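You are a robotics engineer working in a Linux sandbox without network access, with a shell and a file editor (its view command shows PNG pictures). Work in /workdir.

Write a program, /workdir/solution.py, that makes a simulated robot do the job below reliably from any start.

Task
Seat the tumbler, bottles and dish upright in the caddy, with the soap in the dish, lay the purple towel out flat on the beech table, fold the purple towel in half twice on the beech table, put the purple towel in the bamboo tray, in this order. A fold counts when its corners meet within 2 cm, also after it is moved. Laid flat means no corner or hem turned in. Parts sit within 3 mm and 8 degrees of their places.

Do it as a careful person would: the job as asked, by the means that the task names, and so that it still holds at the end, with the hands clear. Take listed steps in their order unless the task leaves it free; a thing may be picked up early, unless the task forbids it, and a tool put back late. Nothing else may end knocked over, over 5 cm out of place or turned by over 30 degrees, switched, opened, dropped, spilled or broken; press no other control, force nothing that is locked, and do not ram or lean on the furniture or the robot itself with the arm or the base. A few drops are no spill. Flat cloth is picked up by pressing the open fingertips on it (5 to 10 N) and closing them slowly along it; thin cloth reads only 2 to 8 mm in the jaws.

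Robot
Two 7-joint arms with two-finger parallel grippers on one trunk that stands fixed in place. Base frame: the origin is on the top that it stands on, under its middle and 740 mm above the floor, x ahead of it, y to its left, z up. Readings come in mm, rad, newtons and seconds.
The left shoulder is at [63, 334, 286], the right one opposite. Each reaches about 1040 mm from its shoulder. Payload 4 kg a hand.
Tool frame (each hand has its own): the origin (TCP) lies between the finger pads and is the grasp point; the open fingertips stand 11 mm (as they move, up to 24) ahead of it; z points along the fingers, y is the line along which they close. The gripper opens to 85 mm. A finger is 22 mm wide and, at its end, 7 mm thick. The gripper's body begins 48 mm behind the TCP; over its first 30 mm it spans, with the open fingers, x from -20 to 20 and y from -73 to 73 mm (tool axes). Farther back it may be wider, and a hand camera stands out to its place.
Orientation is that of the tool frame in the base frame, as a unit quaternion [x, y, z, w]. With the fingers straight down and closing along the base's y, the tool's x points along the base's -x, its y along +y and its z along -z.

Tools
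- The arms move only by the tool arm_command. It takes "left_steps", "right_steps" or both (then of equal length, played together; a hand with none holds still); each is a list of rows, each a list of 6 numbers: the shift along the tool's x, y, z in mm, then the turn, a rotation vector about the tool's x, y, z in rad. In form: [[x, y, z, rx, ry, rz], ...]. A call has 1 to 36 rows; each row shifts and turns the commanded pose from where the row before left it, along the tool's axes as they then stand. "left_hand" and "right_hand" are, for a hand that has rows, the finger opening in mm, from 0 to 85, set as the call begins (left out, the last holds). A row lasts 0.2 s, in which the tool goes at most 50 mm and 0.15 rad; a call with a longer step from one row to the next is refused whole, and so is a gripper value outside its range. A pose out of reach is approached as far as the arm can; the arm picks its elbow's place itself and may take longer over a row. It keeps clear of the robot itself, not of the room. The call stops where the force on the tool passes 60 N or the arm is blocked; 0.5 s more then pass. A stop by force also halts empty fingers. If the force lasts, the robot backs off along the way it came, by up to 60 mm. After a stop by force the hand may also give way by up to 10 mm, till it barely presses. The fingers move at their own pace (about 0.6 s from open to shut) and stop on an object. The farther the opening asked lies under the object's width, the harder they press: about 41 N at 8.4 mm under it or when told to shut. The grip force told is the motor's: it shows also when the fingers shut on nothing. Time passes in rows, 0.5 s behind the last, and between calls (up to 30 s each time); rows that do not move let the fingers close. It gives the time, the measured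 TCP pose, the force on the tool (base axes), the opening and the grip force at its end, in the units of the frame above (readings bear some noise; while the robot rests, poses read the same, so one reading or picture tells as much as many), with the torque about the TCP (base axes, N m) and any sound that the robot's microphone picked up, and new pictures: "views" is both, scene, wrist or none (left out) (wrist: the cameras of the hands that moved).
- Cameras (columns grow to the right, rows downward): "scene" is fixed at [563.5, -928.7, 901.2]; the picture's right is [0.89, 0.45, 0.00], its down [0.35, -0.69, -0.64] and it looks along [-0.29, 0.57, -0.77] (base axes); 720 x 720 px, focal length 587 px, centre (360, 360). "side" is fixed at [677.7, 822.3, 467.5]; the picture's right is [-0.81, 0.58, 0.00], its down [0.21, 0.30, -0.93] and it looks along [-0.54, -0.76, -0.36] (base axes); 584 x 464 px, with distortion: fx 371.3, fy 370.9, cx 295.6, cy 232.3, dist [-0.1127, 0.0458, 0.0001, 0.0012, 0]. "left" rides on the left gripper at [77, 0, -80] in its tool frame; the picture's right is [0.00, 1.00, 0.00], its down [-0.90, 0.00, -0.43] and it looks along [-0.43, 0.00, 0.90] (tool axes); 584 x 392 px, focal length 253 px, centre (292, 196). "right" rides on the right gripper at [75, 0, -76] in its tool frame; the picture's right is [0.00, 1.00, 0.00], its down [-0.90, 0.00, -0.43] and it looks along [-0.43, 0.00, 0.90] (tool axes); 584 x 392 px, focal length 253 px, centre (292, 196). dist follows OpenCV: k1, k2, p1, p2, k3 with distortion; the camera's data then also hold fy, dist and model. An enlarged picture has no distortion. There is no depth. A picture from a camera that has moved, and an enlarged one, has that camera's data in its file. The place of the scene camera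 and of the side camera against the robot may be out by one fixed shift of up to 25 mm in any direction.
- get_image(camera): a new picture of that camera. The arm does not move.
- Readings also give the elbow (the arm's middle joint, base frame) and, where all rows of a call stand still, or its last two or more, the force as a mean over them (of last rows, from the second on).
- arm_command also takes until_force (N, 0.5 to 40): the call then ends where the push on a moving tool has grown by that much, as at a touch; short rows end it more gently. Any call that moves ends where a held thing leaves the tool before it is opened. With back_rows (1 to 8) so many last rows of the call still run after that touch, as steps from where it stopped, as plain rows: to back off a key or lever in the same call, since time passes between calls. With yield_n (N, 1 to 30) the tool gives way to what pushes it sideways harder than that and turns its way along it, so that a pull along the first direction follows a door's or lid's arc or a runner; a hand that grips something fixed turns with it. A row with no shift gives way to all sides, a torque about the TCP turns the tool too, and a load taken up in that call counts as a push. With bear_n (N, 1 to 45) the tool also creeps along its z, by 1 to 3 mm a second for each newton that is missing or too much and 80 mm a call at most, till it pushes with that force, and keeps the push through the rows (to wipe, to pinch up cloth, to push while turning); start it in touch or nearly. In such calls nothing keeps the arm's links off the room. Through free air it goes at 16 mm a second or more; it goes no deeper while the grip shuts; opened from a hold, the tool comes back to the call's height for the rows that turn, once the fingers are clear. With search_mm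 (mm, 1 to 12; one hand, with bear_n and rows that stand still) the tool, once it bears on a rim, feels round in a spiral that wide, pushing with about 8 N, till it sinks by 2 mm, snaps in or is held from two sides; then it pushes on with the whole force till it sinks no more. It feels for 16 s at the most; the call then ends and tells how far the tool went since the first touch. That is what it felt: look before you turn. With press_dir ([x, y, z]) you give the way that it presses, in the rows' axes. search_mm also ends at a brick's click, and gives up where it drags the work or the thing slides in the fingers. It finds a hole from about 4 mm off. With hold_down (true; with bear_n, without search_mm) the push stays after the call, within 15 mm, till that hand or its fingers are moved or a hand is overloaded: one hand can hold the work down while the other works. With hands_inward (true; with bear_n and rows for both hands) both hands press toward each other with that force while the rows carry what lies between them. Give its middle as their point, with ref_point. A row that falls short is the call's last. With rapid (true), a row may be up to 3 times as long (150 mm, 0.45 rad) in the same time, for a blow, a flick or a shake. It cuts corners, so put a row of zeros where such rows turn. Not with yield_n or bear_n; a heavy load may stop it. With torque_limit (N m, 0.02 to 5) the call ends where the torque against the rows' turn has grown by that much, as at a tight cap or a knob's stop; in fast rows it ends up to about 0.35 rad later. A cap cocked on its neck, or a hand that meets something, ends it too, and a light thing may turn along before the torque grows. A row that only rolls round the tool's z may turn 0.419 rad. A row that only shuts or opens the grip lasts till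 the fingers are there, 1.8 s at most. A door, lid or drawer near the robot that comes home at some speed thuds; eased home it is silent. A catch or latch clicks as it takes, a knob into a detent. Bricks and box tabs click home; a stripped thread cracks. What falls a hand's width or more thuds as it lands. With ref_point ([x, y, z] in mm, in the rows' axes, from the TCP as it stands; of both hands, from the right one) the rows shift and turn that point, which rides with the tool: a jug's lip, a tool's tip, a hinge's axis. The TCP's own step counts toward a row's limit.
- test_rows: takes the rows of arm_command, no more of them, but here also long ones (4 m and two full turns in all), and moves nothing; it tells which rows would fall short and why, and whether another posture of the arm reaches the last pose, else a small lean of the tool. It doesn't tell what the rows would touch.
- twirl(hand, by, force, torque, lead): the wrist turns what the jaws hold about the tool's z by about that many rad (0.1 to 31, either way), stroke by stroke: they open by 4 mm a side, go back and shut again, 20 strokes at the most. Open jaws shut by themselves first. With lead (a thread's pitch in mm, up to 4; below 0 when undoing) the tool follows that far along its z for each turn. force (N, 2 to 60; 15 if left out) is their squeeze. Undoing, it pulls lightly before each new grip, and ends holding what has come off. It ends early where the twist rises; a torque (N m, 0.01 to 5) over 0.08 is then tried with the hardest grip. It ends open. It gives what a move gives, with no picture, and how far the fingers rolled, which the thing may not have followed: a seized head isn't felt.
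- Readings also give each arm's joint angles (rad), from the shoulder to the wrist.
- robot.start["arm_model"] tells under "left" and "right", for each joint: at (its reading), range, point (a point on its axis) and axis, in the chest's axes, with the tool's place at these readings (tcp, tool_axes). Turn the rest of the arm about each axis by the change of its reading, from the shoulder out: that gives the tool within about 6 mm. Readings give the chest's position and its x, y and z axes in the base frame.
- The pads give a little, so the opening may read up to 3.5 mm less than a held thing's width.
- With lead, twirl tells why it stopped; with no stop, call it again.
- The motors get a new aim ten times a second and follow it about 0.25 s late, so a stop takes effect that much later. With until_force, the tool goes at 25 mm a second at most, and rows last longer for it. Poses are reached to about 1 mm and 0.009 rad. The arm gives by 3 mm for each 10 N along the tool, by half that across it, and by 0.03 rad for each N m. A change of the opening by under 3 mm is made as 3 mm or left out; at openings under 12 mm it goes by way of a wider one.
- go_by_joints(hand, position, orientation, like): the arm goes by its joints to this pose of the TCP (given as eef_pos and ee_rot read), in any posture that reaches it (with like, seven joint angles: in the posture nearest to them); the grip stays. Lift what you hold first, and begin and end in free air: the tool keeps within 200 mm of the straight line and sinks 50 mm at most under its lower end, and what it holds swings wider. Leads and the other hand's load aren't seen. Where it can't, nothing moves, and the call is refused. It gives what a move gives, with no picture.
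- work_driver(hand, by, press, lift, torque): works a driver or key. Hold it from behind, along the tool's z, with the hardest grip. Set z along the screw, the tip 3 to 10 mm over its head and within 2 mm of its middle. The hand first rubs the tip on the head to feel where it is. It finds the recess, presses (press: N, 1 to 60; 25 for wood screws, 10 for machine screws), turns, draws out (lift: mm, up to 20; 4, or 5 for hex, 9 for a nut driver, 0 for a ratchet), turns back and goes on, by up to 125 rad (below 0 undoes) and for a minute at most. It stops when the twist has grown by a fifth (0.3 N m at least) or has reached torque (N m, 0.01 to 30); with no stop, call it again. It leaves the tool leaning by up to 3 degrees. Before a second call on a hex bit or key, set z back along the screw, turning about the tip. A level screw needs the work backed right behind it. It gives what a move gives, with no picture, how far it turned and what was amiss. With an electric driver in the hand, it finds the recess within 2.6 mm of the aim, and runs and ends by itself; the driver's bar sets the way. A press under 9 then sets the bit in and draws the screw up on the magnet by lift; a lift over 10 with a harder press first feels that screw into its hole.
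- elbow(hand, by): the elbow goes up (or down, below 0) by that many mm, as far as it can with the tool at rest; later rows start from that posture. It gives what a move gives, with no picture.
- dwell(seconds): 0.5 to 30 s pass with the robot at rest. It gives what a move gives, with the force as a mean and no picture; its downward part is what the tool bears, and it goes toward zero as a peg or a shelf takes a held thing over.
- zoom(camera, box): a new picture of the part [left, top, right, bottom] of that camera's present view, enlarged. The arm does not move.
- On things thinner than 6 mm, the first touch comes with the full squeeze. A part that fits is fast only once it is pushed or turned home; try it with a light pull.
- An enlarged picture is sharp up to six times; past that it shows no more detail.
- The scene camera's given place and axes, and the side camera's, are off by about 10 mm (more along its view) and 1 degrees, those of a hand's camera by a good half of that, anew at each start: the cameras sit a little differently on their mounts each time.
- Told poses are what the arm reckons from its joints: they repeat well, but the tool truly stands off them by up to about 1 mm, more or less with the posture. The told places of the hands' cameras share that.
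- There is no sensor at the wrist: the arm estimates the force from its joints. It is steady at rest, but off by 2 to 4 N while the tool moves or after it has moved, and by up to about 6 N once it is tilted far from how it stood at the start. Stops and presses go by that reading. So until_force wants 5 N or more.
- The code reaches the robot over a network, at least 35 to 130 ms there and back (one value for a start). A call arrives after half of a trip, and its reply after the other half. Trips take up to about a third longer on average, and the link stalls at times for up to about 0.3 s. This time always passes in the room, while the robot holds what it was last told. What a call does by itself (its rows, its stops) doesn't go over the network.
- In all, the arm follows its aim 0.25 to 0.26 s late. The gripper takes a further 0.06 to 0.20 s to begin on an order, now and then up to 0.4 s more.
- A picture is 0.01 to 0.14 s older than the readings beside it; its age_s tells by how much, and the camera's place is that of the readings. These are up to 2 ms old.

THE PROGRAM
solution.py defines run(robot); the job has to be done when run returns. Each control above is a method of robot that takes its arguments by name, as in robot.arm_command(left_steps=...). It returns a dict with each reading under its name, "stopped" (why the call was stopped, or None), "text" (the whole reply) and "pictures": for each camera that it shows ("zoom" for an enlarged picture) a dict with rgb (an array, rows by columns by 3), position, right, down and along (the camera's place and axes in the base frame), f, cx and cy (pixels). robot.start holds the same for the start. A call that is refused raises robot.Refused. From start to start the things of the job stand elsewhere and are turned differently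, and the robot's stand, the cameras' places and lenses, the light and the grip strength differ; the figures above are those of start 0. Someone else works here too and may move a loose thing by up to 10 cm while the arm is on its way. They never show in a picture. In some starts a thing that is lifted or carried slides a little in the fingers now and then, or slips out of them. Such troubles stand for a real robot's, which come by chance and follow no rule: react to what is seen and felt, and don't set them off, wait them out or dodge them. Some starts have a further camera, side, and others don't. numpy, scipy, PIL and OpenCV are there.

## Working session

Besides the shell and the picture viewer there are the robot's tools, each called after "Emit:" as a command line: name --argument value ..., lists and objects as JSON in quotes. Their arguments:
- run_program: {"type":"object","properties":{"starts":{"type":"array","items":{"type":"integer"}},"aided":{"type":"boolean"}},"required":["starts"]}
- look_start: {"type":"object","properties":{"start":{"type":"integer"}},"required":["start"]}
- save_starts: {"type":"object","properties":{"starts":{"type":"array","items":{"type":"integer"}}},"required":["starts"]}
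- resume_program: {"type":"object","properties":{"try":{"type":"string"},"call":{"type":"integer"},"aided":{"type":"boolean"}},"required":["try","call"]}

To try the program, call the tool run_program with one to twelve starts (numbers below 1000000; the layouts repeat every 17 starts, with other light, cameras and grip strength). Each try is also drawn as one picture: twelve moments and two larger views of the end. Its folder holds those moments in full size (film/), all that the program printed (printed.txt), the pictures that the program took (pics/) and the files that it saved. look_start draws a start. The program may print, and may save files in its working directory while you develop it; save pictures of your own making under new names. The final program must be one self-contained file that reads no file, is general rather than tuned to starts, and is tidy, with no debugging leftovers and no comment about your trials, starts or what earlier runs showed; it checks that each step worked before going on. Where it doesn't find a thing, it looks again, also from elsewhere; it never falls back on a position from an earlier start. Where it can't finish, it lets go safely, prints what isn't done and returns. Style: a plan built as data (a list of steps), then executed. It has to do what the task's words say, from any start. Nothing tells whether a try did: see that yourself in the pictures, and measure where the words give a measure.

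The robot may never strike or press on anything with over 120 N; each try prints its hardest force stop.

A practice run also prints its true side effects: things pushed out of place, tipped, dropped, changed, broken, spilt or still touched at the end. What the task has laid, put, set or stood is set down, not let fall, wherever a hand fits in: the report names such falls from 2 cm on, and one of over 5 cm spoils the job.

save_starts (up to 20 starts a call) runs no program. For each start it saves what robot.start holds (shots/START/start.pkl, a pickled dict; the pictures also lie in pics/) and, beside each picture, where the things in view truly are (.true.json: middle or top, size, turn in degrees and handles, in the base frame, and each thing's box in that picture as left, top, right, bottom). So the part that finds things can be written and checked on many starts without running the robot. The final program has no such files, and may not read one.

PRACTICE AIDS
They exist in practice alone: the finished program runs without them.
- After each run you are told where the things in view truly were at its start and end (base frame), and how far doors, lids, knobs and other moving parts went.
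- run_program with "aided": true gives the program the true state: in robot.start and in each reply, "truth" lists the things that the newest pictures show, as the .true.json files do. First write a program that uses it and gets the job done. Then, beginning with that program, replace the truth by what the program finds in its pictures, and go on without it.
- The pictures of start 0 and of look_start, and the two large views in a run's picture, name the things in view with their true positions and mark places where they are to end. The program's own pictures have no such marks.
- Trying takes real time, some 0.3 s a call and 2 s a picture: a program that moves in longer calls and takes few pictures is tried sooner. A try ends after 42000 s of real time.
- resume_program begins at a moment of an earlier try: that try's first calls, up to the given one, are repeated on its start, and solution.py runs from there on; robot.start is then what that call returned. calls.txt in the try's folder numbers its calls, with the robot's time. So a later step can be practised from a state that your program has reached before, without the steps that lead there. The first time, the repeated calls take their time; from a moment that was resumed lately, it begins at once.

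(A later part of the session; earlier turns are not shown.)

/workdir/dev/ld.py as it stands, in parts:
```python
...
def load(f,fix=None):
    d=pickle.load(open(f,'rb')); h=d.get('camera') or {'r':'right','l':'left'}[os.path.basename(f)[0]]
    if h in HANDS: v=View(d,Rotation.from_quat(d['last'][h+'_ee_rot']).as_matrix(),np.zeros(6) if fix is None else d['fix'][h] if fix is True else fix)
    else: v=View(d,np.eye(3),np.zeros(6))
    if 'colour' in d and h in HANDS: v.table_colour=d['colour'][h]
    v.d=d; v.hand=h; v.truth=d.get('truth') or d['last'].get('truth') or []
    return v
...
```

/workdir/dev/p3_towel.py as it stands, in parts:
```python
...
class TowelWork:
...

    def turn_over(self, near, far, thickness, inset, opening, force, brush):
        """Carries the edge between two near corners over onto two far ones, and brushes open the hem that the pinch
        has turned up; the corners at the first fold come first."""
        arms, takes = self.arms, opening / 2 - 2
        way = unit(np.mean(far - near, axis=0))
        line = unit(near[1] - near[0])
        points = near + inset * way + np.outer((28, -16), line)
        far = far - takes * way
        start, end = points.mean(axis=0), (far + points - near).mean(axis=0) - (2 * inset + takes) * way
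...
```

```bash
cd /workdir; cat dev/p2_caddy.py
```

```text
# ---------------------------------------------------------------- filling the caddy

COUNTS = ((TUMBLER, 1), (BOTTLE, 3), (DISH, 1), (SOAP, 1))
GRIP_HEIGHT = {TUMBLER.name: 52., BOTTLE.name: 42., DISH.name: 8.5, SOAP.name: 14.}     # of the fingertips over the foot
SEAT_DEPTH = {TUMBLER.name: 18., BOTTLE.name: 20., DISH.name: 10., SOAP.name: 13.}
SEAT_DOUBT = (3, 3, 5, 2, 2, 3)
FINGER_ROOM, SQUEEZE, LOOK_HEIGHT = 16., 6., 215.
# Angles between the tool and a part's axis, the best first, by whether the part lies before and after it is moved.
PITCHES = {(False, False): (0, 12, 22, 30, 38), (True, False): (45, 54, 63, 72), (True, True): (90, 78, 102, 66, 114, 54, 126, 45, 135)}
SURVEY_SPOTS = [[(250, -395), (450, -395), (450, -585), (250, -585)],
                [(120, -600), (330, -680), (520, -500), (330, -450), (250, -200), (450, -200)]]

# A way to move a part: the tool's poses where it takes it and where it sets it down, and how high it carries it.
Transfer = namedtuple('Transfer', 'cost part seat pick place height')


def fingers(opening):
    """Each finger as balls, in the tool's frame."""
    tip, half = finger_reach(opening), opening / 2
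    return [np.vstack([*[balls((x, side * (half + 5), tip - 5), (x, side * (half + 8), -15), 5.5) for x in (-5.5, 5.5)],
                       balls((0, side * (half + 15), -20), (0, side * (32 + half / 2), -55), 14)]) for side in (-1, 1)]


def is_round(kind):
    return kind.size[0] == kind.size[1]


def grip_on(part, spin, pitch):
    """The tool's pose for holding a part across its width, spun about the part's axis and pitched away from it."""
    axes, width = turn((0, 0, spin)) @ turn((0, pitch, 0)) @ TOOL_DOWN, part.kind.size[1]
    if part.tilt > 50:
        tip = 0.62 * part.kind.size[2] * UP + (12 - 11 * abs(axes[2, 2])) * axes[:, 2]
    else:
        tip = (GRIP_HEIGHT[part.kind.name] + 11 * abs(axes[2, 0])) * UP + 8 * is_round(part.kind) * axes[:, 2] * (1, 1, 0)
    return tip - finger_reach(width) * axes[:, 2], axes


def tool_at(thing, grip):
    return pose_of(thing.place(grip[0]), thing.axes @ grip[1])


def offset(pose, shift):
    return pose._replace(position=pose.position + shift)


def way_out(part):
    return UP if part.tilt > 50 else part.axes[:, 2]


def misfit(part, seat):
    """The turn that sets a part as its seat wants it."""
    upright = Rotation.align_vectors([seat.axes[:, 2]], [part.axes[:, 2]])[0].as_matrix()
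    twist = 0 if is_round(part.kind) else wrap(2 * bearing(upright @ part.axes[:, 0] @ seat.axes)) / 2
    return turn(-twist * seat.axes[:, 2]) @ upright


def sits_in(part, seat):
    error = (part.middle - seat.middle) @ seat.axes
    angle = np.degrees(Rotation.from_matrix(misfit(part, seat)).magnitude())
    return length(error[:2]) < (2.6 if part.kind is SOAP else 6) and abs(error[2]) < 4 and angle < 7


class CaddyWork:
    """Finds the caddy and its parts with the right hand's camera, and seats the parts with that hand."""

    def __init__(self, arms):
        self.arms, self.caddy, self.parts, self.views = arms, None, [], []
        self.touched = False    # whether any part has been taken up yet
        self.way_back = None    # where the part in the jaws was taken
        self.outermost = 0.     # the y up to which there is known to be table

    # ---- looking

    def view_from(self, spot, height, yaw, points=None):
        inward = SHOULDER[RIGHT][:2] - spot
        self.go(self.arms.reachable(RIGHT, (*spot, height), yaw, lean=max(0, 320 - length(inward)) / 5 * unit(inward)))
        return self.arms.view(RIGHT, points)

    def nearest_first(self, spots):
        return min(spots, spots[::-1], key=lambda s: length(s[0] - self.arms.position(RIGHT)[:2]))

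    def look_at(self, points, heights=(LOOK_HEIGHT, LOOK_HEIGHT)):
        """Enlarged views of some points from either side."""
        middle = points.mean(axis=0)[:2]
        facing = heading(RIGHT, middle)
        middle = middle + max(0, 220 - length(middle - SHOULDER[RIGHT][:2])) * direction(facing)
        spots = self.nearest_first([middle + side * direction(facing + 90) for side in (-125, 125)])
        return [self.view_from(spot, height, facing + 180, points) for spot, height in zip(spots, heights)]

    def side_views(self):
        """Two views with the caddy lying across them."""
        middle, along = self.caddy.position[:2], unit(self.caddy.axes[:2, 0])
        along = along * np.sign(along @ (middle - SHOULDER[RIGHT][:2]))
        middle = middle + max(0, 270 - length(middle - SHOULDER[RIGHT][:2])) * along
        yaw = easier_yaw(RIGHT, middle, bearing(along) + 90)
        spots = self.nearest_first([middle - 35 * direction(yaw) + 45 * along, middle + 95 * direction(yaw) - 25 * along])
        return [self.view_from(spot, 240, yaw, self.caddy.place((0, 0, 55) + CUBE * (145, 37, 50))) for spot in spots]

    def go(self, pose, opening=None):
        """Moves the hand to a pose, over all that stands on the table."""
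        path = []
        if self.arms.position(RIGHT)[2] > LOOK_HEIGHT - 10 and not self.way_back:
            self.arms.straighten(RIGHT)
        for low in (p for p in (self.arms.pose(RIGHT), pose) if p.position[2] < LOOK_HEIGHT - 30):
            highs = [Pose(np.r_[low.position[:2], LOOK_HEIGHT - 15], low.yaw, share * low.lean) for share in (1, 0.75, 0.5, 0.25)]
            path.append(next((p for p in highs if reach_margin(RIGHT, p.position, p.axes) > -12), highs[0]))
        if opening is None and not self.way_back:
            opening = WIDE_OPEN
        self.arms.move({RIGHT: path + [pose]}, rest=1, openings={RIGHT: opening} if opening else None)

    def survey(self):
        """Finds the caddy, the parts that sit in it and the loose parts anew."""
        found = []
        for spots in SURVEY_SPOTS:
            self.views = []
            for spot in self.nearest_first(spots):
                self.go(self.arms.reachable(RIGHT, (*spot, 340), 90))
                self.views.append(self.arms.view(RIGHT))
            found += find_parts(self.views, (0, 18, 34) if self.touched else (0,))
            self.parts = self.pick_out(self.seated() + found)
            located = self.touched and self.inspect()
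            if not located:
                caddy, share = find_rims(CADDY, self.views, found)
                if share > 0.3:
                    self.take_caddy(caddy)
                    located = not self.touched or self.inspect()
            self.parts = self.pick_out(self.seated() + self.loose() + found)
            self.outermost = min([self.outermost] + [part.middle[1] for part in self.parts])
            NOTE('survey', self.caddy, located, *self.parts)
            if located and len(self.parts) == 6:
                return
        if not located:
            raise Trouble('the caddy was not found')

    @staticmethod
    def pick_out(found):
        """As many parts of each kind as there are to be, the first ones first, none of them twice."""
        parts = []
        for part in found:
            if not any(part.same(p) for p in parts):
                parts.append(part)
        return [part for kind, count in COUNTS for part in [p for p in parts if p.kind is kind][:count]]

    def inspect(self, drag=np.zeros(3)):
        """Finds the caddy again, which may have been dragged, and what sits in it. Returns whether it was there."""
        views = self.side_views()
        if not self.refit_caddy(views, (6, 6, 2, 3, 1.5, 3), [share * drag for share in (0, 0.5, 1)[:1 + int(length(drag))]]):
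            return False
        for index in range(6):
            seat = self.seats()[index]
            part, share = fit(seat, views, SEAT_DOUBT)
            NOTE('seat', part, share)
            expected = any(seat.same(p) for p in self.parts)
            self.parts = self.others(seat)
            if share > (0.3 if expected else 0.45):
                slack = (part.middle - seat.middle) @ seat.axes * (1, 1, 0) * (seat.kind is DISH)
                self.parts.append(seat._replace(position=seat.place(np.clip(slack, -1.2, 1.2))) if sits_in(part, seat)
                                  else part._replace(sunk=-1.))
        return True

    def measure_up(self):
        """Surveys the table, then refines the caddy's place and the camera's mount together from near and far."""
        self.survey()
        views = list(self.views)
        for middle in (-60, 60):
            views += self.look_at(self.caddy.place((middle, 0, 25) + CUBE * (85, 37, 0)), (165, 250))
        for spin in (-80, 80):
            views.append(self.close_view(spin))
        self.caddy, share = fit(self.caddy, views, (5, 5, 4, 4, 2, 2, 3, 3, 3, 0.4, 0.4, 0.3), (5, 3, 2, 2), self.parts)
        if share < 0.4:
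            raise Trouble('the caddy is not where it was seen')
        self.arms.lenses[RIGHT].refit(views[0].fix)

    def close_view(self, spin):
        spot = max((self.caddy.place((x, 0, 0))[:2] for x in (-60, 60)), key=lambda p: length(p - SHOULDER[RIGHT][:2]))
        yaw = heading(RIGHT, spot) + 180 + spin
        self.go(self.arms.reachable(RIGHT, (*(spot + 30 * direction(yaw)), 150), yaw))
        return self.arms.view(RIGHT, self.caddy.points)

    def take_caddy(self, caddy):
        self.parts = [part.carried(self.caddy, caddy) if part.seated else part for part in self.parts]
        self.caddy = caddy

    def refit_caddy(self, views, doubt, shifts=(0,)):
        """Returns whether the views show the caddy near its known place, or that place with one of the shifts."""
        fits = []
        for shift in shifts:
            guess = self.caddy._replace(position=self.caddy.position + shift)
            parts = [part.carried(self.caddy, guess) if part.seated else part for part in self.parts]
            fits.append(fit(guess, views, doubt, (12, 8, 5, 3, 2)[doubt[0] < 5:], parts))
        caddy, share = max(fits, key=lambda pair: pair[1])
        NOTE('caddy', caddy, share)
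        if share > 0.4:
            self.take_caddy(caddy)
        return share > 0.4

    def measure(self, part):
        """Takes a close look at a part that is to be moved."""
        if part.seated:
            return part
        views = self.look_at(part.middle + 55 * CUBE)
        fitted, share = fit(part, views)
        if fitted.tilt < 3.5:
            level = Rotation.align_vectors([UP], [fitted.axes[:, 2]])[0].as_matrix()
            fitted, share = fit(fitted.moved(0, level, fitted.middle), views, (3, 3, 3, 0, 0, 3), reaches=(3, 2))
        NOTE('part', fitted, share)
        if share < 0.4:
            raise Trouble(f'the {part.kind.name} is not where it was')
        self.parts = self.others(part) + [fitted]
        return fitted

    # ---- what goes where

    def seats(self):
        """Each part's place, as that part standing in it."""
        spots = [(TUMBLER, BIG_RING), *[(BOTTLE, at) for at in SMALL_RINGS], (DISH, DISH_SEAT)]
        seats = [Thing(kind, self.caddy.place((*at, PLATE)), self.caddy.axes, SEAT_DEPTH[kind.name] + 3) for kind, at in spots]
        dish = next((part for part in self.seated() if part.kind is DISH), seats[-1])
        return seats + [Thing(SOAP, dish.place(DISH_FLOOR * UP), dish.axes, SEAT_DEPTH[SOAP.name] + 3)]

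    def seated(self):
        return [part for part in self.parts if part.seated]

    def loose(self):
        return [part for part in self.parts if not part.seated]

    def others(self, part):
        return [p for p in self.parts if not part.same(p)]

    def waiting(self):
        """The loose parts with a seat to go to, in the order that lets a hand lean over seats that are still empty."""
        nearness = [length(self.caddy.place((*at, 0))[:2] - SHOULDER[RIGHT][:2]) for at in (BIG_RING, DISH_SEAT)]
        order = ['tumbler', 'bottle', 'dish', 'soap'] if nearness[0] < nearness[1] else ['dish', 'soap', 'bottle', 'tumbler']
        return sorted((part for part in self.loose() if self.free_seats(part)),
                      key=lambda p: (self.caddy.distance(p.position) > 6, order.index(p.kind.name), p.tilt < 50, -p.position[1]))

    def free_seats(self, part):
        if part.kind is SOAP and not any(p.kind is DISH for p in self.seated()):
            return []
        return [seat for seat in self.seats() if seat.kind is part.kind and not any(seat.same(p) for p in self.others(part))]

    def resting_places(self, part):
        """Where a part could be stood, or a lying one laid another way round: the most open spots that are level."""
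        others, size = self.others(part) + [self.caddy], part.kind.size
        spots = [np.array([x, y, 0.]) for x in range(300, 481, 45) for y in np.arange(self.outermost, -400, 35)]
        for spot in sorted(spots, key=lambda s: -min(p.distance(s + 20 * UP) for p in others))[:8]:
            shades = np.median([sample(view.tinted(BRIGHTNESS), view.pixel(spot + ring(size[0] + 30, 3)))
                                for view in self.views], axis=0)
            if np.ptp(shades) < 0.5:
                yield Thing(part.kind, spot, turn((0, 0, heading(RIGHT, spot))))
            for yaw in range(0, 360, 45) if part.tilt > 50 else ():
                axes = turn((0, 0, yaw)) @ turn((0, 90, 0))
                yield Thing(part.kind, spot + size[1] / 2 * UP - size[2] / 2 * axes[:, 2], axes)

    # ---- planning

    def room(self, pose, opening, things, load=None):
        """How far the hand, and any load, stay off some things and the table in a pose; below zero if it cannot be had."""
        axes, (elbow, wrist) = pose.axes, elbow_and_wrist(RIGHT, pose.position, pose.axes)
        if (reach_margin(RIGHT, pose.position, axes) < -12 or unit(wrist - elbow) @ axes[:, 2] > 0.95
                or max(abs(last_joint(RIGHT, pose)), abs(wrist_twist(RIGHT, pose.position, pose.yaw))) > 160):
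            return -1.
        shape = np.vstack([*fingers(opening), HAND_BODY])
        shape[:, :3] = pose.position + shape[:, :3] @ axes.T
        gaps = [gap(shape, self.arms.obstacles) - 5, np.min((shape[:, 2] - shape[:, 3])[-len(HAND_BODY):]) - 10]
        shape = np.vstack([shape, balls(wrist, elbow, 46)] + ([np.pad(load.points[::4], ((0, 0), (0, 1)))] if load else []))
        return min(gaps + [np.min(thing.distance(shape[:, :3]) - shape[:, 3]) for thing in things])

    def holds(self, part, pitch, thing, others):
        """The best tool poses, each with its cost, in which the open hand holds a part that rests as `thing` does."""
        beside = [p for p in others + [self.caddy] if p.kind not in (CADDY, DISH) or p.distance(thing.position) > 6]
        found = []
        for spin in range(0, 360, 15 if is_round(part.kind) and thing.tilt < 50 else 180):
            pose, room = tool_at(thing, grip_on(part, spin, pitch)), 12.
            for rise in (0, 25, 60):
                if room > 0:
                    room = min(room, self.room(offset(pose, rise * way_out(thing)), part.kind.size[1] + FINGER_ROOM, beside))
            if room > 1.5:
                found.append((60 / room + abs(last_joint(RIGHT, pose)) / 20, pose))
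        return sorted(found, key=lambda pair: pair[0])[:3]

    @staticmethod
    def carrying(transfer):
        """The tool's poses as it carries a part from over where it was to over its seat."""
        ends = [offset(pose, (transfer.height - (thing.points if is_round(thing.kind) else thing.position)[..., 2].min()) * way_out(thing))
                for pose, thing in ((transfer.pick, transfer.part), (transfer.place, transfer.seat))]
        return between(RIGHT, *ends, 12)

    def plan(self, part, seats, others):
        """The best way to bring a part into one of the seats past the other parts, or None."""
        if not seats:
            return None
        transfers = []
        pitches = PITCHES[part.tilt > 50, all(seat.tilt > 50 for seat in seats)]
        for pitch in dict.fromkeys(size * sign for size in pitches for sign in (1, -1)):
            awkward = abs(abs(pitch) - pitches[0]) / 3
            if any(transfer.cost < 10 + awkward for transfer in transfers):
                break
            picks = self.holds(part, pitch, part, others)
            for seat in seats if picks else ():
                transfers += [Transfer(cost + more + awkward, part, seat, pick, place, None)
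                              for (cost, pick), (more, place) in product(picks, self.holds(part, pitch, seat, others))]
        for transfer, height in product(sorted(transfers, key=lambda t: t.cost), (62, 90, 120, 170)):
            transfer = transfer._replace(height=height)
            if all(self.room(pose, part.kind.size[1], others + [self.caddy], part.carried(transfer.pick, pose)) > 8
                   for pose in self.carrying(transfer)[1:-1]):
                return transfer
        return None

    def detour(self, part, seats, others):
        """A way to set a part down so that it can be seated from there, or at least stood up."""
        places = list(self.resting_places(part))
        for goals in (seats, [p for p in places if p.tilt < 50 < part.tilt][:1]):
            ways = []
            for place in places:
                there = goals and self.plan(part, [place], others)
                onward = there and self.plan(place, goals, others)
                if onward:
                    ways.append(there._replace(cost=there.cost + 2 * onward.cost))
                    if ways[-1].cost < 65:
                        break
            if ways:
                return min(ways, key=lambda way: way.cost)
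        return None

    def seat_is_open(self, part, others):
        """Whether the hand could hold the part in one of its seats with ease."""
        standing = part._replace(axes=np.eye(3))
        return any(cost < 40 for seat in self.free_seats(part) for pitch in (0, 22, -22, 30, -30)
                   for cost, _ in self.holds(standing, pitch, seat, others))

    def way_in(self, part, seats):
        """A transfer that seats a part or brings it a step nearer to that, and what carries it out."""
        transfer = self.plan(part, seats, self.others(part))
        return (transfer, self.insert) if transfer else (seats and self.detour(part, seats, self.others(part)), self.set_down)

    def way_off(self, part, first, crowded):
        """A transfer that takes a part away from a crowded spot where it hinders the first one, and what carries it out."""
        others = self.others(part)
        seats = [seat for seat in self.free_seats(part)
                 if not part.seated and self.seat_is_open(first, [p for p in others if not first.same(p)] + [seat])]
        transfer, finish = self.way_in(part, seats)
        if transfer:
            return transfer, finish
        places = [place for place in self.resting_places(part) if (place.tilt > 50) == (part.tilt > 50)
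                  and length(place.middle - crowded) > length(part.middle - crowded) + 40]
        return self.plan(part, places, others), self.set_down

    def next_move(self):
        """The next transfer on the way to seating the first part in the order, and what carries it out."""
        first = self.measure(self.waiting()[0])
        transfer, finish = self.way_in(first, self.free_seats(first))
        shut_in = not self.seat_is_open(first, self.others(first)) and self.seat_is_open(first, [])
        crowded = (self.free_seats(first)[0] if shut_in else first).middle
        for neighbour in sorted(self.others(first), key=lambda part: length(part.middle - crowded)):
            if not transfer and (not neighbour.seated or shut_in and is_round(neighbour.kind)):
                transfer, finish = self.way_off(self.measure(neighbour), first, crowded)
        NOTE('plan', transfer)
        if not transfer:
            raise Trouble(f'the hand finds no way to move the {first.kind.name}')
        return transfer, finish

    # ---- moving a part

    def seat_next(self):
        """Seats one more part; if the hand cannot get at that one, it moves it or its neighbours first."""
        count = len(self.seated())
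        for _ in range(6):
            if not self.waiting():
                raise Trouble('no loose part was found')
            transfer, finish = self.next_move()
            finish(transfer, self.pick(transfer))
            if len(self.seated()) > count:
                return
        raise Trouble('no further part went into a seat')

    def pick(self, transfer):
        """Takes hold of the part if it is still there. Returns where it is in the tool's frame."""
        arms, part, pick = self.arms, transfer.part, transfer.pick
        width, out = part.kind.size[1], way_out(part)
        self.go(offset(pick, 55 * out), width + FINGER_ROOM)
        seen, share = fit(part, [self.hand_view(part.middle + 50 * CUBE)], (4, 4, 4, 2, 2, 3))
        NOTE('above', seen, share)
        if share < 0.35 or length(seen.middle - part.middle) > 5:
            raise Trouble(f'the {part.kind.name} has been moved')
        arms.move({RIGHT: [offset(pick, 12 * out), pick]}, step=5, until_force=9)
        if length(arms.position(RIGHT) - pick.position) > 7:
            raise Trouble(f'the fingers met something beside the {part.kind.name}')
        arms.grip({RIGHT: width - SQUEEZE})
        NOTE('grip', arms.opening(RIGHT), arms.state['right_grip_force'])
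        self.parts = self.others(part)
        self.way_back, self.touched = arms.pose(RIGHT), True
        self.check_grip(part.kind)
        held = part.moved(-arms.position(RIGHT), arms.axes(RIGHT).T, arms.position(RIGHT))
        return held._replace(position=held.position - (0, held.middle[1], 0), sunk=-1.)

    def check_grip(self, kind):
        if abs(self.arms.opening(RIGHT) - kind.size[1]) > 5 or self.arms.state['right_grip_force'] < 5:
            raise Trouble(f'the {kind.name} is not in the jaws')

    def hand_view(self, points):
        arms = self.arms
        shapes = [(finger[:, None, :3] + finger[:, None, 3:] * CUBE).reshape(-1, 3) for finger in fingers(arms.opening(RIGHT))]
        return arms.view(RIGHT, points).without(arms.position(RIGHT) + shape @ arms.axes(RIGHT).T for shape in shapes)

    def set_down(self, transfer, held):
        """Sets the held part down on the table."""
        arms, kind = self.arms, held.kind
        arms.move({RIGHT: self.carrying(transfer) + [offset(transfer.place, 25 * UP)]}, step=30, rest=1)
        self.check_grip(kind)
        arms.move({RIGHT: [offset(transfer.place, rise * UP) for rise in (23, -5)]}, step=2, until_force=6)
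        self.parts.append(transfer.seat._replace(position=transfer.seat.position + arms.position(RIGHT) - transfer.place.position))
        self.let_go(kind.size[1] + FINGER_ROOM)

    def insert(self, transfer, held):
        """Lines the held part up with its seat by sight, and lowers it in."""
        arms, kind = self.arms, held.kind
        index = int(np.argmin([length(seat.middle - transfer.seat.middle) + 99 * (seat.kind is not kind) for seat in self.seats()]))
        depth = SEAT_DEPTH[kind.name]
        hover = offset(transfer.place, (depth + 16) * way_out(transfer.seat))
        arms.move({RIGHT: self.carrying(transfer) + [hover]}, step=30, rest=1)
        self.check_grip(kind)
        part = held.moved(arms.position(RIGHT), arms.axes(RIGHT), np.zeros(3))
        if not self.refit_caddy([self.hand_view(self.caddy.points).without([part.points])], (2, 2, 0.5, 0.5, 0.3, 1)):
            raise Trouble('the caddy is not where it was')
        seat = self.seats()[index]
        rotation, up = misfit(part, seat), seat.axes[:, 2]
        goal = pose_of(seat.position + rotation @ (arms.position(RIGHT) - part.position), rotation @ arms.axes(RIGHT))
        goal = SPOIL(goal, up)
        arms.move({RIGHT: offset(goal, (depth + 8) * up)}, step=5, swing=4, rest=1)
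        NOTE('entry', (arms.position(RIGHT) - goal.position) @ seat.axes, held.moved(arms.position(RIGHT), arms.axes(RIGHT), np.zeros(3)))
        arms.move({RIGHT: [offset(goal, rise * up) for rise in (depth + 5, 0)]}, step=2, until_force=6)
        NOTE('short', (arms.position(RIGHT) - goal.position) @ seat.axes)
        if (arms.position(RIGHT) - goal.position) @ up > 0.45 * depth:
            reply = arms.call('arm_command', right_steps=[[0.] * 6], bear_n=8, search_mm=6, press_dir=(-up @ arms.axes(RIGHT)).tolist())
            NOTE('searched', (arms.position(RIGHT) - goal.position) @ seat.axes, reply['text'][:330].replace('\n', ' '))
            if is_round(kind) and (arms.position(RIGHT) - goal.position) @ up > 0.5 * depth:
                arms.move({RIGHT: offset(goal, (depth + 16) * up)}, step=15)
                raise Trouble(f'the {kind.name} does not go into its seat')
        drag = (arms.position(RIGHT) - goal.position) * (1, 1, 0)
        self.let_go(kind.size[1] + FINGER_ROOM - 4, up)
        self.parts.append(seat)
        if not self.inspect(drag):
            raise Trouble('the caddy is not where it was')

    def let_go(self, opening, up=UP):
        arms = self.arms
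        arms.grip({RIGHT: opening})
        self.way_back = None
        arms.move({RIGHT: [offset(arms.pose(RIGHT), rise * up) for rise in (20, 60)]}, step=20)

    def recover(self):
        """Puts anything in the jaws back where it was taken, and surveys the table again."""
        arms, back = self.arms, self.way_back
        if back and arms.state['right_grip_force'] > 5:
            if length(arms.position(RIGHT) - back.position) > 10:
                self.go(offset(back, 35 * UP))
                arms.move({RIGHT: back}, step=3, until_force=7)
        if back:
            self.let_go(min(arms.opening(RIGHT) + FINGER_ROOM + SQUEEZE, WIDE_OPEN))
        arms.move({RIGHT: offset(arms.pose(RIGHT), max(0, 160 - arms.position(RIGHT)[2]) * UP)})
        self.survey()


def NOTE(*a): pass
def SPOIL(goal, up): return goal
```

```bash
cd /workdir; cat dev/p2a_see.py; cat dev/ld.py; cat dev/cl.sh; cat dev/plan.py; cat dev/crop.py
```

```text
# ---------------------------------------------------------------- seeing the caddy and its parts

def loop(size, corner, height, at=(0., 0.)):
    """Points round a level rectangle with rounded corners."""
    ways = direction(np.arange(3.75, 360, 7.5)).T
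    return lifted(np.sign(ways) * (np.divide(size, 2) - corner) + corner * ways + at, height)


def ring(diameter, height, at=(0., 0.)):
    return loop((diameter, diameter), diameter / 2, height, at)


# A convex piece of a thing. Its tint weighs the logarithms of red, green and blue against the table's and is at
# least `least` on the piece. A piece with a `ridge` is a bright rim that wide, and not a filled shape.
Piece = namedtuple('Piece', 'points tint least ridge', defaults=[0.])
# A kind of thing, with the origin in the middle of its foot.
Kind = namedtuple('Kind', 'name size corner pieces')

WHITENESS, BRIGHTNESS = (-0.25, 0, 1), (0.5, 0.5, 0)
SMALL_RINGS, BIG_RING, DISH_SEAT = [(-25.6, 16.), (10.4, -16.), (46.4, 16.)], (105.2, 0.), (-94.2, 0.)
PLATE, DISH_FLOOR = 12., 5.

CADDY = Kind('caddy', (290, 74, 32), 2, [
    Piece(ring(59.8, 30, BIG_RING), BRIGHTNESS, -0.7, 3.),
    *[Piece(ring(35.5, 32, at), BRIGHTNESS, -0.7, 3.) for at in SMALL_RINGS],
    Piece(loop((81.8, 59.9), 0.5, 22, DISH_SEAT), BRIGHTNESS, -0.7, 3.5)])
TRAY = Kind('tray', (300, 200, 35), 2, [Piece(loop((294, 194), 3, 35), BRIGHTNESS, -0.7, 5.)])
TUMBLER = Kind('tumbler', (54, 54, 88), 27, [
    Piece(np.vstack([ring(51, 0), ring(54, 2), ring(54, 86.5)]), (-1, 0.6, 0.4), 0.2),
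    Piece(ring(48, 87), (0, -0.6, -0.4), 0.3)])
BOTTLE = Kind('bottle', (30, 30, 82), 15, [
    Piece(np.vstack([ring(26, 0), ring(30, 2), ring(30, 61), ring(23, 66)]), (1.2, -0.5, -0.6), 0.25),
    Piece(np.vstack([ring(20, 66), ring(20, 82)]), WHITENESS, 0.05)])
DISH = Kind('dish', (76, 54, 18), 8, [
    Piece(np.vstack([loop((76, 54), 8, 17), loop((74, 52), 7, 18)]), WHITENESS, 0.15)])
SOAP = Kind('soap', (58, 38, 28), 4, [
    Piece(np.vstack([loop((58 - 2 * inset, 38 - 2 * inset), 4.1 - inset, z)
                     for inset, z in ((4, 0), (1.2, 1.2), (0, 4), (0, 24), (1.2, 26.8), (4, 28))]), (1, -1.7, 0.8), 0.14)])


class Thing(namedtuple('Thing', 'kind position axes sunk', defaults=[-1.])):
    """A thing of some kind where it is; up to the height `sunk` it is hidden in a seat."""

    def place(self, points):
        return self.position + np.asarray(points, float) @ self.axes.T

    @property
    def seated(self):
        return self.sunk > 0

    @property
    def points(self):
        return self.place(np.vstack([piece.points for piece in self.kind.pieces]))

    @property
    def showing(self):
        points = np.vstack([piece.points for piece in self.kind.pieces])
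        return self.place(np.maximum(points, (-np.inf, -np.inf, self.sunk)))

    @property
    def middle(self):
        return self.place((0, 0, self.kind.size[2] / 2))

    @property
    def tilt(self):
        return np.degrees(np.arccos(np.clip(self.axes[2, 2], -1, 1)))

    def moved(self, shift, rotation, pivot):
        return self._replace(position=pivot + shift + rotation @ (self.position - pivot), axes=rotation @ self.axes)

    def carried(self, before, after):
        """Where the thing is once what carries it, a tool's pose or another thing, has gone from one place to another."""
        return self.moved(after.position - before.position, after.axes @ before.axes.T, before.position)

    def same(self, other):
        return other.kind is self.kind and length(other.middle - self.middle) < 28

    def distance(self, points):
        """How far points lie from the upright prism that holds the thing."""
        local = np.abs((points - self.middle) @ self.axes) - np.divide(self.kind.size, 2)
        aside = length(np.maximum(local[..., :2] + self.kind.corner, 0)) - self.kind.corner
        return np.hypot(np.maximum(aside, 0), np.maximum(local[..., 2], 0))


def contour(view, thing, piece, count=64):
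    """Points of a piece, in the thing's frame, that lie on its outline in a view, and the outward normals there."""
    pixels = view.pixel(thing.place(piece.points))
    order = cv2.convexHull(pixels.astype(np.float32), returnPoints=False)[:, 0]
    order = np.r_[order, order[0]]
    sides = np.diff(pixels[order], axis=0)
    arc = np.r_[0, np.cumsum(length(sides))]
    spots = (np.arange(count) + 0.5) / count * arc[-1]
    points = np.column_stack([np.interp(spots, arc, column) for column in piece.points[order].T])
    return points, -across(unit(sides[np.searchsorted(arc, spots) - 1]))


def find_edges(view, thing, piece, reach):
    """Looks for a piece's outline within `reach` mm. Returns the points in view, their normals (over the error to be
    expected), the pixels where they show, and whether they do."""
    points, normals = contour(view, thing, piece)
    pixels = view.pixel(thing.place(points))
    shown = view.clear(pixels) & (points[:, 2] > thing.sunk)
    points, normals, pixels = points[shown], normals[shown], pixels[shown]
    scale = view.focal / length(thing.place(piece.points.mean(axis=0)) - view.origin)
    offsets = np.linspace(-1, 1, 25) * reach * scale
    width = max(1.3, offsets[1] - offsets[0], piece.ridge * scale)
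    image = view.tinted(piece.tint)

    def profile(shift):
        return sample(image, pixels[:, None] + (offsets + shift)[:, None] * normals[:, None])

    if piece.ridge:
        inside = np.mean([profile(shift * width) for shift in (-0.35, -0.12, 0.12, 0.35)], axis=0)
        outside = [profile(shift * width) for shift in (-1, 1)]
        contrast = np.where(inside > np.max(outside, axis=0) - 0.08, inside - np.mean(outside, axis=0), 0)
    else:
        inside = profile(-width)
        contrast = inside - profile(width)
    contrast = np.where(inside > piece.least, contrast, 0)
    best = np.argmax(contrast * np.exp(-np.linspace(-0.7, 0.7, 25) ** 2), axis=1)
    peak = contrast[np.arange(len(best)), best]
    near = np.abs(offsets - offsets[best, None]) < 1.5 * width
    weights = np.maximum(contrast - 0.6 * peak[:, None], 0) * near + 1e-9 * near
    found = pixels + (weights @ offsets / weights.sum(axis=1))[:, None] * normals
    return points, normals / (0.3 + 0.3 * scale), found, (peak > 0.1) & (best > 0) & (best < 24)


def fit(thing, views, doubt=(10, 10, 10, 10, 10, 15), reaches=(8, 5, 3, 2), parts=()):
    """Moves a thing till its edges lie on those in the views. Returns it and the share of its edges that then do.

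    `doubt` tells how far it may well be shifted and turned; six further doubts let the views' camera shift and turn
    on its mount as well. The `parts` may hide it, and those that are seated move with it.
    """
    fix, movers = views[0].fix, [thing] + [part for part in parts if part.seated]

    def changed(change):
        amounts = change * doubt
        for view in views if len(doubt) > 6 else ():
            view.refit(fix + amounts[6:])
        return [mover.moved(thing.axes @ amounts[:3], turn(thing.axes @ amounts[3:6]), thing.middle) for mover in movers]

    def misses(change):
        trials = changed(change)
        return np.concatenate([np.sum((view.pixel(trials[index].place(points)) - found) * normals, axis=1)
                               for view, index, (points, normals, found, _) in edges])

    change, steps = np.zeros(len(doubt)), np.eye(len(doubt))
    for reach in reaches:
        trials = changed(change)
        screens = [part.showing for part in trials[1:] + [part for part in parts if not part.seated]]
        edges = [(view, index, find_edges(view if index else view.without(screens), trial, piece, reach))
                 for view in views for index, trial in enumerate(trials) for piece in trial.kind.pieces]
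        valid = np.concatenate([edge[3] for *_, edge in edges])
        if valid.sum() < 20:
            return changed(0 * change)[0], 0.
        trust = np.concatenate([np.where(edge[3], 0.05 if index else 0.15, 0) for _, index, edge in edges])
        for spread in (reach, reach / 2, reach / 2):
            errors = misses(change)
            slopes = np.column_stack([(misses(change + 0.01 * step) - errors) / 0.01 for step in steps])
            weighted = slopes.T * (trust / (1 + (errors / spread) ** 2) ** 2)
            change -= np.linalg.solve(weighted @ slopes + steps, weighted @ errors + change)
    return changed(change)[0], np.mean(valid & (np.abs(misses(change)) < 2))


def colours(view):
    """Which pixels have the colour of each kind of part."""
    red, green, blue = (view.tinted(tint) for tint in np.eye(3))
    teal = green - red > 0.5
    pink = (red + blue - 2 * green > 0.17) & (red > -0.32) & (np.abs(blue - red - 0.13) < 0.21)
    white = (blue > 0.08) & (blue - red > 0.2) & ~teal
    orange = 2.3 * red - green - blue > 0.6
    filled = {name: ndimage.binary_fill_holes(ndimage.binary_closing(mask, iterations=2))
              for name, mask in ((TUMBLER.name, teal), (DISH.name, white), (BOTTLE.name, white | orange))}
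    return filled | {SOAP.name: ndimage.binary_closing(pink, iterations=2)}


TABLE_GRID = np.stack(np.meshgrid(np.arange(-100., 600, 2), np.arange(-850., 500, 2)), axis=-1)


def patches(views, masks, height, least):
    """The middles and long ways of the patches at a height that fall within the mask in each view that shows them."""
    pixels = [view.pixel(lifted(TABLE_GRID, height)) for view in views]
    shown = np.array([view.clear(p) for view, p in zip(views, pixels)])
    within = np.array([cv2.remap(mask.astype(np.uint8), p.astype(np.float32), None, cv2.INTER_NEAREST) > 0
                       for mask, p in zip(masks, pixels)])
    labels, _ = ndimage.label((shown.sum(axis=0) > 1) & np.all(within | ~shown, axis=0))
    for label in np.flatnonzero(4 * np.bincount(labels.ravel())[1:] > least) + 1:
        points = TABLE_GRID[labels == label]
        middle, sizes, angle = cv2.minAreaRect(points.astype(np.float32))
        if max(sizes) < 130:
            yield np.array(middle), angle + 90 * (sizes[1] > sizes[0])


# How the parts may rest: the kind, its turn about y, the height of the face that shows from above, its least area.
RESTS = [(TUMBLER, 0, 94, 900), (TUMBLER, 90, 35, 2000), (TUMBLER, -90, 35, 2000),
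         (BOTTLE, 0, 89, 80), (BOTTLE, 90, 20, 1000), (BOTTLE, -90, 20, 1000), (DISH, 0, 24, 2200), (SOAP, 0, 33, 1000)]


def find_parts(views, rises):
    """The parts that the views show resting at these heights, each as it fits them best."""
    masks, found = [colours(view) for view in views], []
    for (kind, pitch, height, least), rise in product(RESTS, rises):
        for middle, yaw in patches(views, [mask[kind.name] for mask in masks], height + rise, least):
            axes = turn((0, 0, yaw)) @ turn((0, pitch, 0))
            centre = np.r_[middle, rise + (kind.size[1] / 2 + 2 if pitch else height - kind.size[2] / 2)]
            found.append(fit(Thing(kind, centre - kind.size[2] / 2 * axes[:, 2], axes), views, reaches=(12, 8, 5, 3)))
    parts = []
    for part, share in sorted(found, key=lambda pair: -pair[1]):
        if DEBUG: DEBUG(part, share)
        if share > 0.45 and abs(part.tilt - 45) > 20 and not any(p.kind is part.kind and length(p.middle - part.middle) < 0.9 * part.kind.size[1] for p in parts):
            parts.append(part)
    return parts


def find_rims(kind, views, parts=()):
    """The caddy or tray as it fits the views best, and how well: its bright rims are sought in a plan of the views."""
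    plans = []
    views = [view.without(part.showing for part in parts) for view in views]
    for view in views:
        pixels = view.pixel(lifted(TABLE_GRID, kind.size[2] + 3))
        plan = cv2.remap(view.tinted(BRIGHTNESS), pixels.astype(np.float32), None, cv2.INTER_LINEAR)
        ridges = cv2.GaussianBlur(plan, (0, 0), 0.7) - cv2.GaussianBlur(plan, (0, 0), 2.2)
        plans.append(np.clip(ridges, -0.06, 0.06) * view.clear(pixels, 10))
    plan, guesses = np.mean(plans, axis=0).astype(np.float32), []
    for yaw in range(0, 360, 2):
        rims = np.zeros((181, 181), np.float32)
        for piece in kind.pieces[:4]:
            cv2.polylines(rims, [np.int32(8 * (piece.points @ turn((0, 0, yaw)).T + 180)[:, :2])], True, 1, shift=4)
        _, score, _, (column, row) = cv2.minMaxLoc(cv2.filter2D(plan, -1, rims / rims.sum()))
        guesses.append((score, yaw, *TABLE_GRID[row, column]))
    return max((fit(Thing(kind, np.array([x, y, 3.]), turn((0, 0, yaw))), views, (8, 8, 4, 4, 2, 4))
                for _, yaw, x, y in sorted(guesses)[-3:]), key=lambda pair: pair[1])
DEBUG = None
# loads the library parts and saved pictures for offline work
import pickle,glob,sys,os,numpy as np,cv2
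exec(''.join(open('/workdir/dev/'+f).read() for f in ('p1_core.py','p2a_see.py','p2_caddy.py','p3_towel.py') if os.path.exists('/workdir/dev/'+f)))
np.set_printoptions(precision=1,suppress=True,linewidth=200)
def load(f,fix=None):
    d=pickle.load(open(f,'rb')); h=d.get('camera') or {'r':'right','l':'left'}[os.path.basename(f)[0]]
    if h in HANDS: v=View(d,Rotation.from_quat(d['last'][h+'_ee_rot']).as_matrix(),np.zeros(6) if fix is None else d['fix'][h] if fix is True else fix)
    else: v=View(d,np.eye(3),np.zeros(6))
    if 'colour' in d and h in HANDS: v.table_colour=d['colour'][h]
    v.d=d; v.hand=h; v.truth=d.get('truth') or d['last'].get('truth') or []
    return v
def towel(v): return next((np.array(t['own_corners']) for t in v.truth if 'own_corners' in t),None)

KINDS={'caddy':CADDY,'tumbler':TUMBLER,'bottle':BOTTLE,'dish':DISH,'soap':SOAP}
def err(p,truth):
    T=[t for t in truth if t['name'].split()[-1]==p.kind.name]
    if not T: return 'no truth'
    t=min(T,key=lambda t:length(t['centre']-p.middle)); e=p.middle-t['centre']
    s=f"{p.kind.name[:4]} e({e[0]:.1f},{e[1]:.1f},{e[2]:.1f}) tilt {p.tilt:.1f}/{t['tilt']}"
    if p.kind.size[0]!=p.kind.size[1]: s+=f" yaw {wrap(2*(bearing(p.axes[:,1])-t['yaw']))/2:.1f}"
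    return s
def draw(v,things):
    im=v.rgb.copy()
    for p in things:
        for pc in p.kind.pieces:
            pts,n,found,ok=find_edges(v,p,pc,2)
            for q,o in zip(v.pixel(p.place(pts)),ok): cv2.circle(im,tuple(np.int32(q*16)),12,(0,255,0) if o else (255,0,0),-1,16,4)
    return im
def true_thing(t):
    k=KINDS[t['name'].split()[-1]]; R=turn((0,0,t['yaw']+90))
    if t['tilt']==90: R=turn((0,0,t['yaw']+90))@turn((0,90,0))
    return Thing(k,np.array(t['centre'])-k.size[2]/2*R[:,2],R)
# compact caddy log: run start
grep -E '# (plan|SPOIL|entry|short|searched|part|seats)|TROUBLE|SEATED|straighten|raise_elbow' runs/$1_start$2/log.txt | sed 's/^ *# //; s/ lean / l/; s/ yaw.*//; s/\[ */[/g; s/  */ /g' | cut -c1-${3:-110} | awk '/^(plan|TROUBLE)/{printf "\n"} {printf "%s | ", $0}'; echo
# top views on a common grid: python dev/plan.py out cols scale x0 x1 y0 y1 files(.png or .pkl)
exec(open('/workdir/dev/ld.py').read())
out,cols,sc=sys.argv[1],int(sys.argv[2]),float(sys.argv[3]); x0,x1,y0,y1=map(float,sys.argv[4:8]); T=[]
for f in sys.argv[8:]:
    v=load(f[:-4]+'.pkl'); X,Y=np.meshgrid(np.arange(x0,x1,1/sc),np.arange(y1,y0,-1/sc))
    im=cv2.remap(v.rgb,v.pixel(lifted(np.stack([X,Y],-1),5)).astype(np.float32),None,cv2.INTER_CUBIC)
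    m=(im[...,2]>im[...,1]+15)&(im[...,0]>im[...,1]+10)
    if m.any():
        g=im.astype(np.float32).mean(2); lo,hi=np.percentile(g[m],(0.5,99.5)); im=np.where(m[...,None],(np.clip((g-lo)/(hi-lo),0,1)*200+30)[...,None]*[.9,.7,1.1],im*.7).clip(0,255).astype(np.uint8)
    c=towel(v)
    for i,p in enumerate(c if c is not None else []):
        q=(int((p[0]-x0)*sc),int((y1-p[1])*sc)); cv2.circle(im,q,2,(255,0,0),-1); cv2.putText(im,str(i),(q[0]+3,q[1]-3),0,.4,(255,255,0))
    cv2.putText(im,f.split('/')[-2][-6:]+'/'+f.split('/')[-1][:3],(2,12),0,.4,(0,255,255)); T.append(im)
while len(T)%cols: T.append(T[0]*0)
cv2.imwrite(out,np.vstack([np.hstack(T[i:i+cols]) for i in range(0,len(T),cols)])[:,:,::-1])
import sys, cv2, numpy as np
# crop.py out cols size files... : crops round the purple part, contrast stretched
out, cols, S = sys.argv[1], int(sys.argv[2]), int(sys.argv[3])
ims=[]
for f in sys.argv[4:]:
    im=cv2.imread(f); l=np.log(cv2.GaussianBlur(im,(0,0),0.8).astype(np.float32)+8)
    m=((l[...,0]+l[...,2]-2*l[...,1]>0.35)&(l[...,0]>l[...,2])).astype(np.uint8)
    m=cv2.morphologyEx(m,cv2.MORPH_OPEN,np.ones((5,5),np.uint8))
    ys,xs=np.nonzero(m)
    if len(ys)<10: ys,xs=np.array([0,im.shape[0]-1]),np.array([0,im.shape[1]-1])
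    cx,cy=(xs.min()+xs.max())/2,(ys.min()+ys.max())/2; r=max(np.ptp(xs),np.ptp(ys))/2*1.12+8
    k=S/(2*r); M=np.array([[k,0,S/2-k*cx],[0,k,S/2-k*cy]])
    c=cv2.warpAffine(im,M,(S,S),flags=cv2.INTER_CUBIC)
    g=np.percentile(im[m>0].max(1),99.5) if m.any() else 255
    c=np.clip(c*(235./g),0,255).astype(np.uint8)
    cv2.putText(c,'/'.join(f.split('/')[-2:])[:-4],(3,14),0,0.5,(0,255,255),1); ims.append(c)
rows=(len(ims)+cols-1)//cols
W=np.zeros((rows*S,cols*S,3),np.uint8)
for k,i in enumerate(ims): W[k//cols*S:k//cols*S+S,k%cols*S:k%cols*S+S]=i
cv2.imwrite(out,W)
```

```bash
cd /workdir; for s in 12 13 14 15 16; do echo "== $s"; grep -n -A22 '^FOLD1' runs/019_start$s/log.txt | grep -v PIC | cut -c1-210 | sed 's/^[0-9]*[-:]//; s/folds_//; s/turn_over/TO/'; done | head -90
```

```text
== 12
FOLD1 (array([423.2, -50.9]), array([1., 0.]), array([248.7, 302.1])) ([[535, 102, 3], [543, 99, 12], [544, -197, 12], [539, -195, 4]], 0.5) {'10': 8, '20': 299, '21': 296, '30': 297, '31': 294, '32': 5}
088_take_park_both t214 L[400, 253, 330]w69.9F1 R[400, -425, 330]w85.1F1 ([[535,102,3],[543,99,12],[544,-197,12],[539,-195,4]],0.5)  
089_take_pinch t218 L[329, 51, 30]w69.9F1 R[528, 53, 30]w69.9F2 ([[535,102,3],[543,99,11],[544,-197,12],[539,-195,4]],0.5)  
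090_take_pinch t219 L[330, 51, 24]w70.5F4 R[528, 54, 24]w70.5F3 ([[535,102,2],[543,100,8],[544,-197,12],[539,-195,4]],0.5)  
091_take_pinch t222 L[331, 50, 31]w12.3F9 R[531, 53, 30]w12.3F11 ([[538,82,2],[546,73,9],[549,-171,12],[544,-170,4]],0.44)  
092_TO_take t225 L[329, -15, 104]w10.1F1 R[525, -17, 101]w12.0F2 ([[533,-2,41],[539,0,62],[549,-170,12],[544,-168,4]],0.31)  
   # shifts [ -4.6 -12.5] [-0.3 -4.4] far [ 299.7 -166.5] [ 548.3 -166.8] end [429.6 -86.6]
096_TO t227 L[330, -95, 57]w10.1F4 R[525, -96, 58]w12.0F1 ([[534,-67,25],[540,-75,26],[549,-169,11],[544,-168,4]],0.24)  
098_TO t229 L[330, -95, 57]w85.1F3 R[525, -95, 58]w84.7F1 ([[535,-71,27],[543,-78,36],[550,-168,11],[545,-166,4]],0.24)  
101_TO t232 L[331, -217, 33]w85.1F3 R[525, -217, 32]w84.7F2 ([[541,-197,19],[560,-206,3],[560,-167,9],[555,-166,3]],0.29)  
104_TO_rise t235 L[331, -157, 259]w85.1F2 R[526, -278, 259]w84.7F2 ([[544,-194,21],[561,-205,3],[561,-166,9],[556,-165,3]],0.29)  
105_survey t238 L[398, 254, 331]w85.1F1 R[424, -69, 372]w84.7F2 ([[544,-194,21],[561,-205,3],[561,-166,9],[556,-165,3]],0.29)  
FOLD2 (array([ 427.5, -147.1]), array([1. , 0.3]), array([247.6, 166.3])) ([[544, -194, 21], [561, -205, 3], [561, -166, 9], [556, -165, 3]], 0.29) {'10': 20, '20': 32, '21': 39, '30': 31, '31': 40, '32': 5
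107_take_park_both t242 L[401, 252, 330]w85.1F2 R[398, -427, 329]w84.7F2 ([[544,-194,21],[561,-205,3],[561,-166,9],[556,-165,3]],0.29)  
== 13
FOLD1 (array([418. , -48.5]), array([ 1., -0.]), array([254.7, 299.5])) ([[534, 99, 3], [543, 100, 8], [538, -197, 11], [531, -198, 3]], 0.5) {'10': 9, '20': 296, '21': 297, '30': 297, '31': 298, '32': 7}
087_take_park_both t229 L[400, 244, 331]w69.9F1 R[398, -437, 329]w85.3F2 ([[534,99,3],[543,100,8],[538,-197,11],[531,-198,3]],0.5)  
088_take_pinch t233 L[324, 75, 30]w80.0F2 R[526, 74, 29]w80.3F1 ([[534,99,3],[543,100,8],[538,-197,11],[531,-198,3]],0.5)  
089_take_pinch t234 L[325, 75, 24]w80.0F1 R[527, 74, 20]w80.3F1 ([[534,99,3],[543,100,8],[538,-197,11],[531,-198,3]],0.5)  
090_take_pinch t237 L[327, 72, 30]w10.4F13 R[529, 73, 29]w9.6F13 ([[535,74,5],[540,75,11],[553,-162,11],[546,-164,3]],0.44)  
091_TO_take t239 L[324, -6, 114]w8.7F3 R[524, -12, 112]w8.7F1 ([[529,-10,89],[533,-10,94],[552,-160,11],[545,-162,3]],0.31)  
   # shifts [  3.5 -23.7] [ 8.7 -1.3] far [ 294.7 -155.8] [ 542.1 -161.8] end [425.2 -92.8]
095_TO t242 L[331, -103, 57]w8.7F2 R[531, -107, 58]w8.7F2 ([[537,-105,35],[541,-105,40],[552,-160,11],[545,-162,3]],0.25)  
097_TO t244 L[331, -103, 57]w85.3F1 R[531, -107, 57]w85.3F2 ([[542,-104,31],[550,-121,33],[552,-160,10],[545,-162,3]],0.25)  
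100_TO t248 L[330, -211, 32]w85.3F1 R[531, -216, 32]w85.3F2 ([[530,-198,15],[534,-213,7],[546,-181,8],[539,-182,3]],0.28)  
103_TO_rise t251 L[330, -152, 260]w85.3F2 R[531, -275, 259]w85.3F2 ([[532,-196,16],[535,-211,5],[547,-181,10],[539,-182,3]],0.28)  
104_survey t254 L[399, 243, 330]w85.3F0 R[421, -65, 371]w85.3F2 ([[532,-196,16],[535,-211,5],[547,-181,10],[539,-182,3]],0.28)  
FOLD2 (array([ 424.9, -117.5]), array([ 1. , -0.1]), array([252.6, 161.7])) ([[532, -196, 16], [535, -211, 5], [547, -181, 10], [539, -182, 3]], 0.28) {'10': 15, '20': 21, '21': 32, '30': 15, '31': 29, '32'
106_take_park_both t258 L[400, 246, 330]w85.3F1 R[399, -435, 329]w85.3F2 ([[532,-196,16],[535,-211,5],[547,-181,10],[539,-182,3]],0.28)  
== 14
== 15
FOLD1 (array([418.5, -52.2]), array([ 1., -0.]), array([249.9, 303.5])) ([[533, 101, 3], [542, 95, 11], [538, -200, 8], [537, -195, 3]], 0.51) {'10': 10, '20': 301, '21': 295, '30': 296, '31': 290, '32': 5}
088_take_park_both t227 L[400, 236, 330]w70.6F1 R[400, -445, 329]w85.3F1 ([[533,101,3],[542,95,11],[538,-200,8],[537,-195,3]],0.51)  
089_take_pinch t232 L[322, 69, 30]w73.4F3 R[525, 71, 28]w72.0F1 ([[533,101,3],[542,95,11],[538,-200,8],[537,-195,3]],0.51)  
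090_take_pinch t232 L[322, 69, 26]w73.4F2 R[525, 71, 22]w72.0F1 ([[533,100,3],[542,95,11],[538,-200,8],[537,-195,3]],0.51)  
091_take_pinch t235 L[325, 64, 30]w8.6F14 R[529, 71, 30]w7.9F11 ([[539,72,10],[543,72,15],[548,-175,8],[547,-171,3]],0.44)  
092_TO_take t237 L[323, -15, 116]w8.3F1 R[522, -19, 116]w7.9F1 ([[532,-16,96],[537,-16,101],[546,-174,8],[545,-170,3]],0.3)  
   # shifts [ -2.  -18.5] [ 5.  -8.3] far [ 296.2 -167.8] [ 541.6 -169.5] end [ 424.9 -104.5]
096_TO t240 L[326, -118, 57]w8.3F1 R[527, -118, 57]w7.9F1 ([[537,-115,38],[542,-115,42],[546,-174,8],[545,-170,3]],0.24)  
098_TO t242 L[326, -118, 57]w85.0F1 R[527, -118, 57]w85.3F1 ([[539,-127,34],[548,-150,33],[546,-174,8],[545,-170,3]],0.24)  
101_TO t245 L[327, -223, 34]w85.0F1 R[527, -225, 35]w85.3F1 ([[542,-190,9],[554,-202,3],[549,-167,8],[547,-162,3]],0.27)  
104_TO_rise t248 L[327, -163, 260]w85.0F1 R[527, -285, 258]w85.3F2 ([[543,-188,9],[555,-201,3],[549,-166,8],[547,-162,3]],0.29)  
105_survey t251 L[399, 236, 331]w85.0F3 R[420, -72, 371]w85.3F2 ([[543,-188,9],[555,-201,3],[549,-166,8],[547,-162,3]],0.29)  
FOLD2 (array([ 415.5, -143.3]), array([1. , 0.2]), array([249.1, 166.1])) ([[543, -188, 9], [555, -201, 3], [549, -166, 8], [547, -162, 3]], 0.29) {'10': 17, '20': 22, '21': 35, '30': 26, '31': 39, '32': 4}
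TROUBLE Traceback (most recent call last):
== 16
```

```bash
cd /workdir; ls runs/019_start12 | grep -v -E '\.(pkl|png)$'; head -c 600 runs/019_start12/calls.txt; echo; ls runs | wc -l; grep -l -i "someone" runs/*/*.txt 2>/dev/null | head; cat > /tmp/traymove.py <<'E'
import glob,pickle,numpy as np,os
for d in sorted(glob.glob('/workdir/runs/01[0-9]_*')):
    fs=sorted(glob.glob(d+'/*.pkl')); P={}
    for f in fs[:1]+fs[3::6]+fs[-2:]:
        try: t=pickle.load(open(f,'rb')).get('truth') or []
        except Exception: continue
        for x in t:
            if 'tray' in x['name']: P.setdefault('tray',[]).append(x['top'][:2])
            if 'caddy' in x['name']: P.setdefault('caddy',[]).append(x['centre'][:2])
    s={k:int(np.ptp(v,axis=0).max()) for k,v in P.items()}
    if max(list(s.values())+[0])>8: print(os.path.basename(d),s)
E
python3 /tmp/traymove.py
```

```text
calls.txt
film
log.txt
pics
printed.txt
solution.py
1 7.1 s arm_command
2 7.1 s get_image
3 7.2 s get_image
4 10.4 s arm_command
5 11.8 s elbow
6 11.9 s get_image
7 11.9 s get_image
8 13.9 s arm_command
9 14.0 s get_image
10 14.0 s get_image
11 17.4 s arm_command
12 17.4 s get_image
13 17.5 s get_image
14 33.1 s arm_command
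15 35.2 s elbow
16 35.2 s get_image
17 39.0 s arm_command
18 42.9 s arm_command
19 43.9 s arm_command
20 46.5 s arm_command
21 53.0 s arm_command
22 57.2 s arm_command
23 57.3 s get_image
24 58.7 s arm_command
25 59.8 s arm_command
26 59.9 s get_image
27 61.5 s arm_command
28 61.6 s get_image
29 64.9 s arm_command
30 67.0 s 
90Traceback (most recent call last):
  File "/tmp/traymove.py", line 8, in <module>
    if 'tray' in x['name']: P.setdefault('tray',[]).append(x['top'][:2])
                                                           ~^^^^^^^
KeyError: 'top'
```

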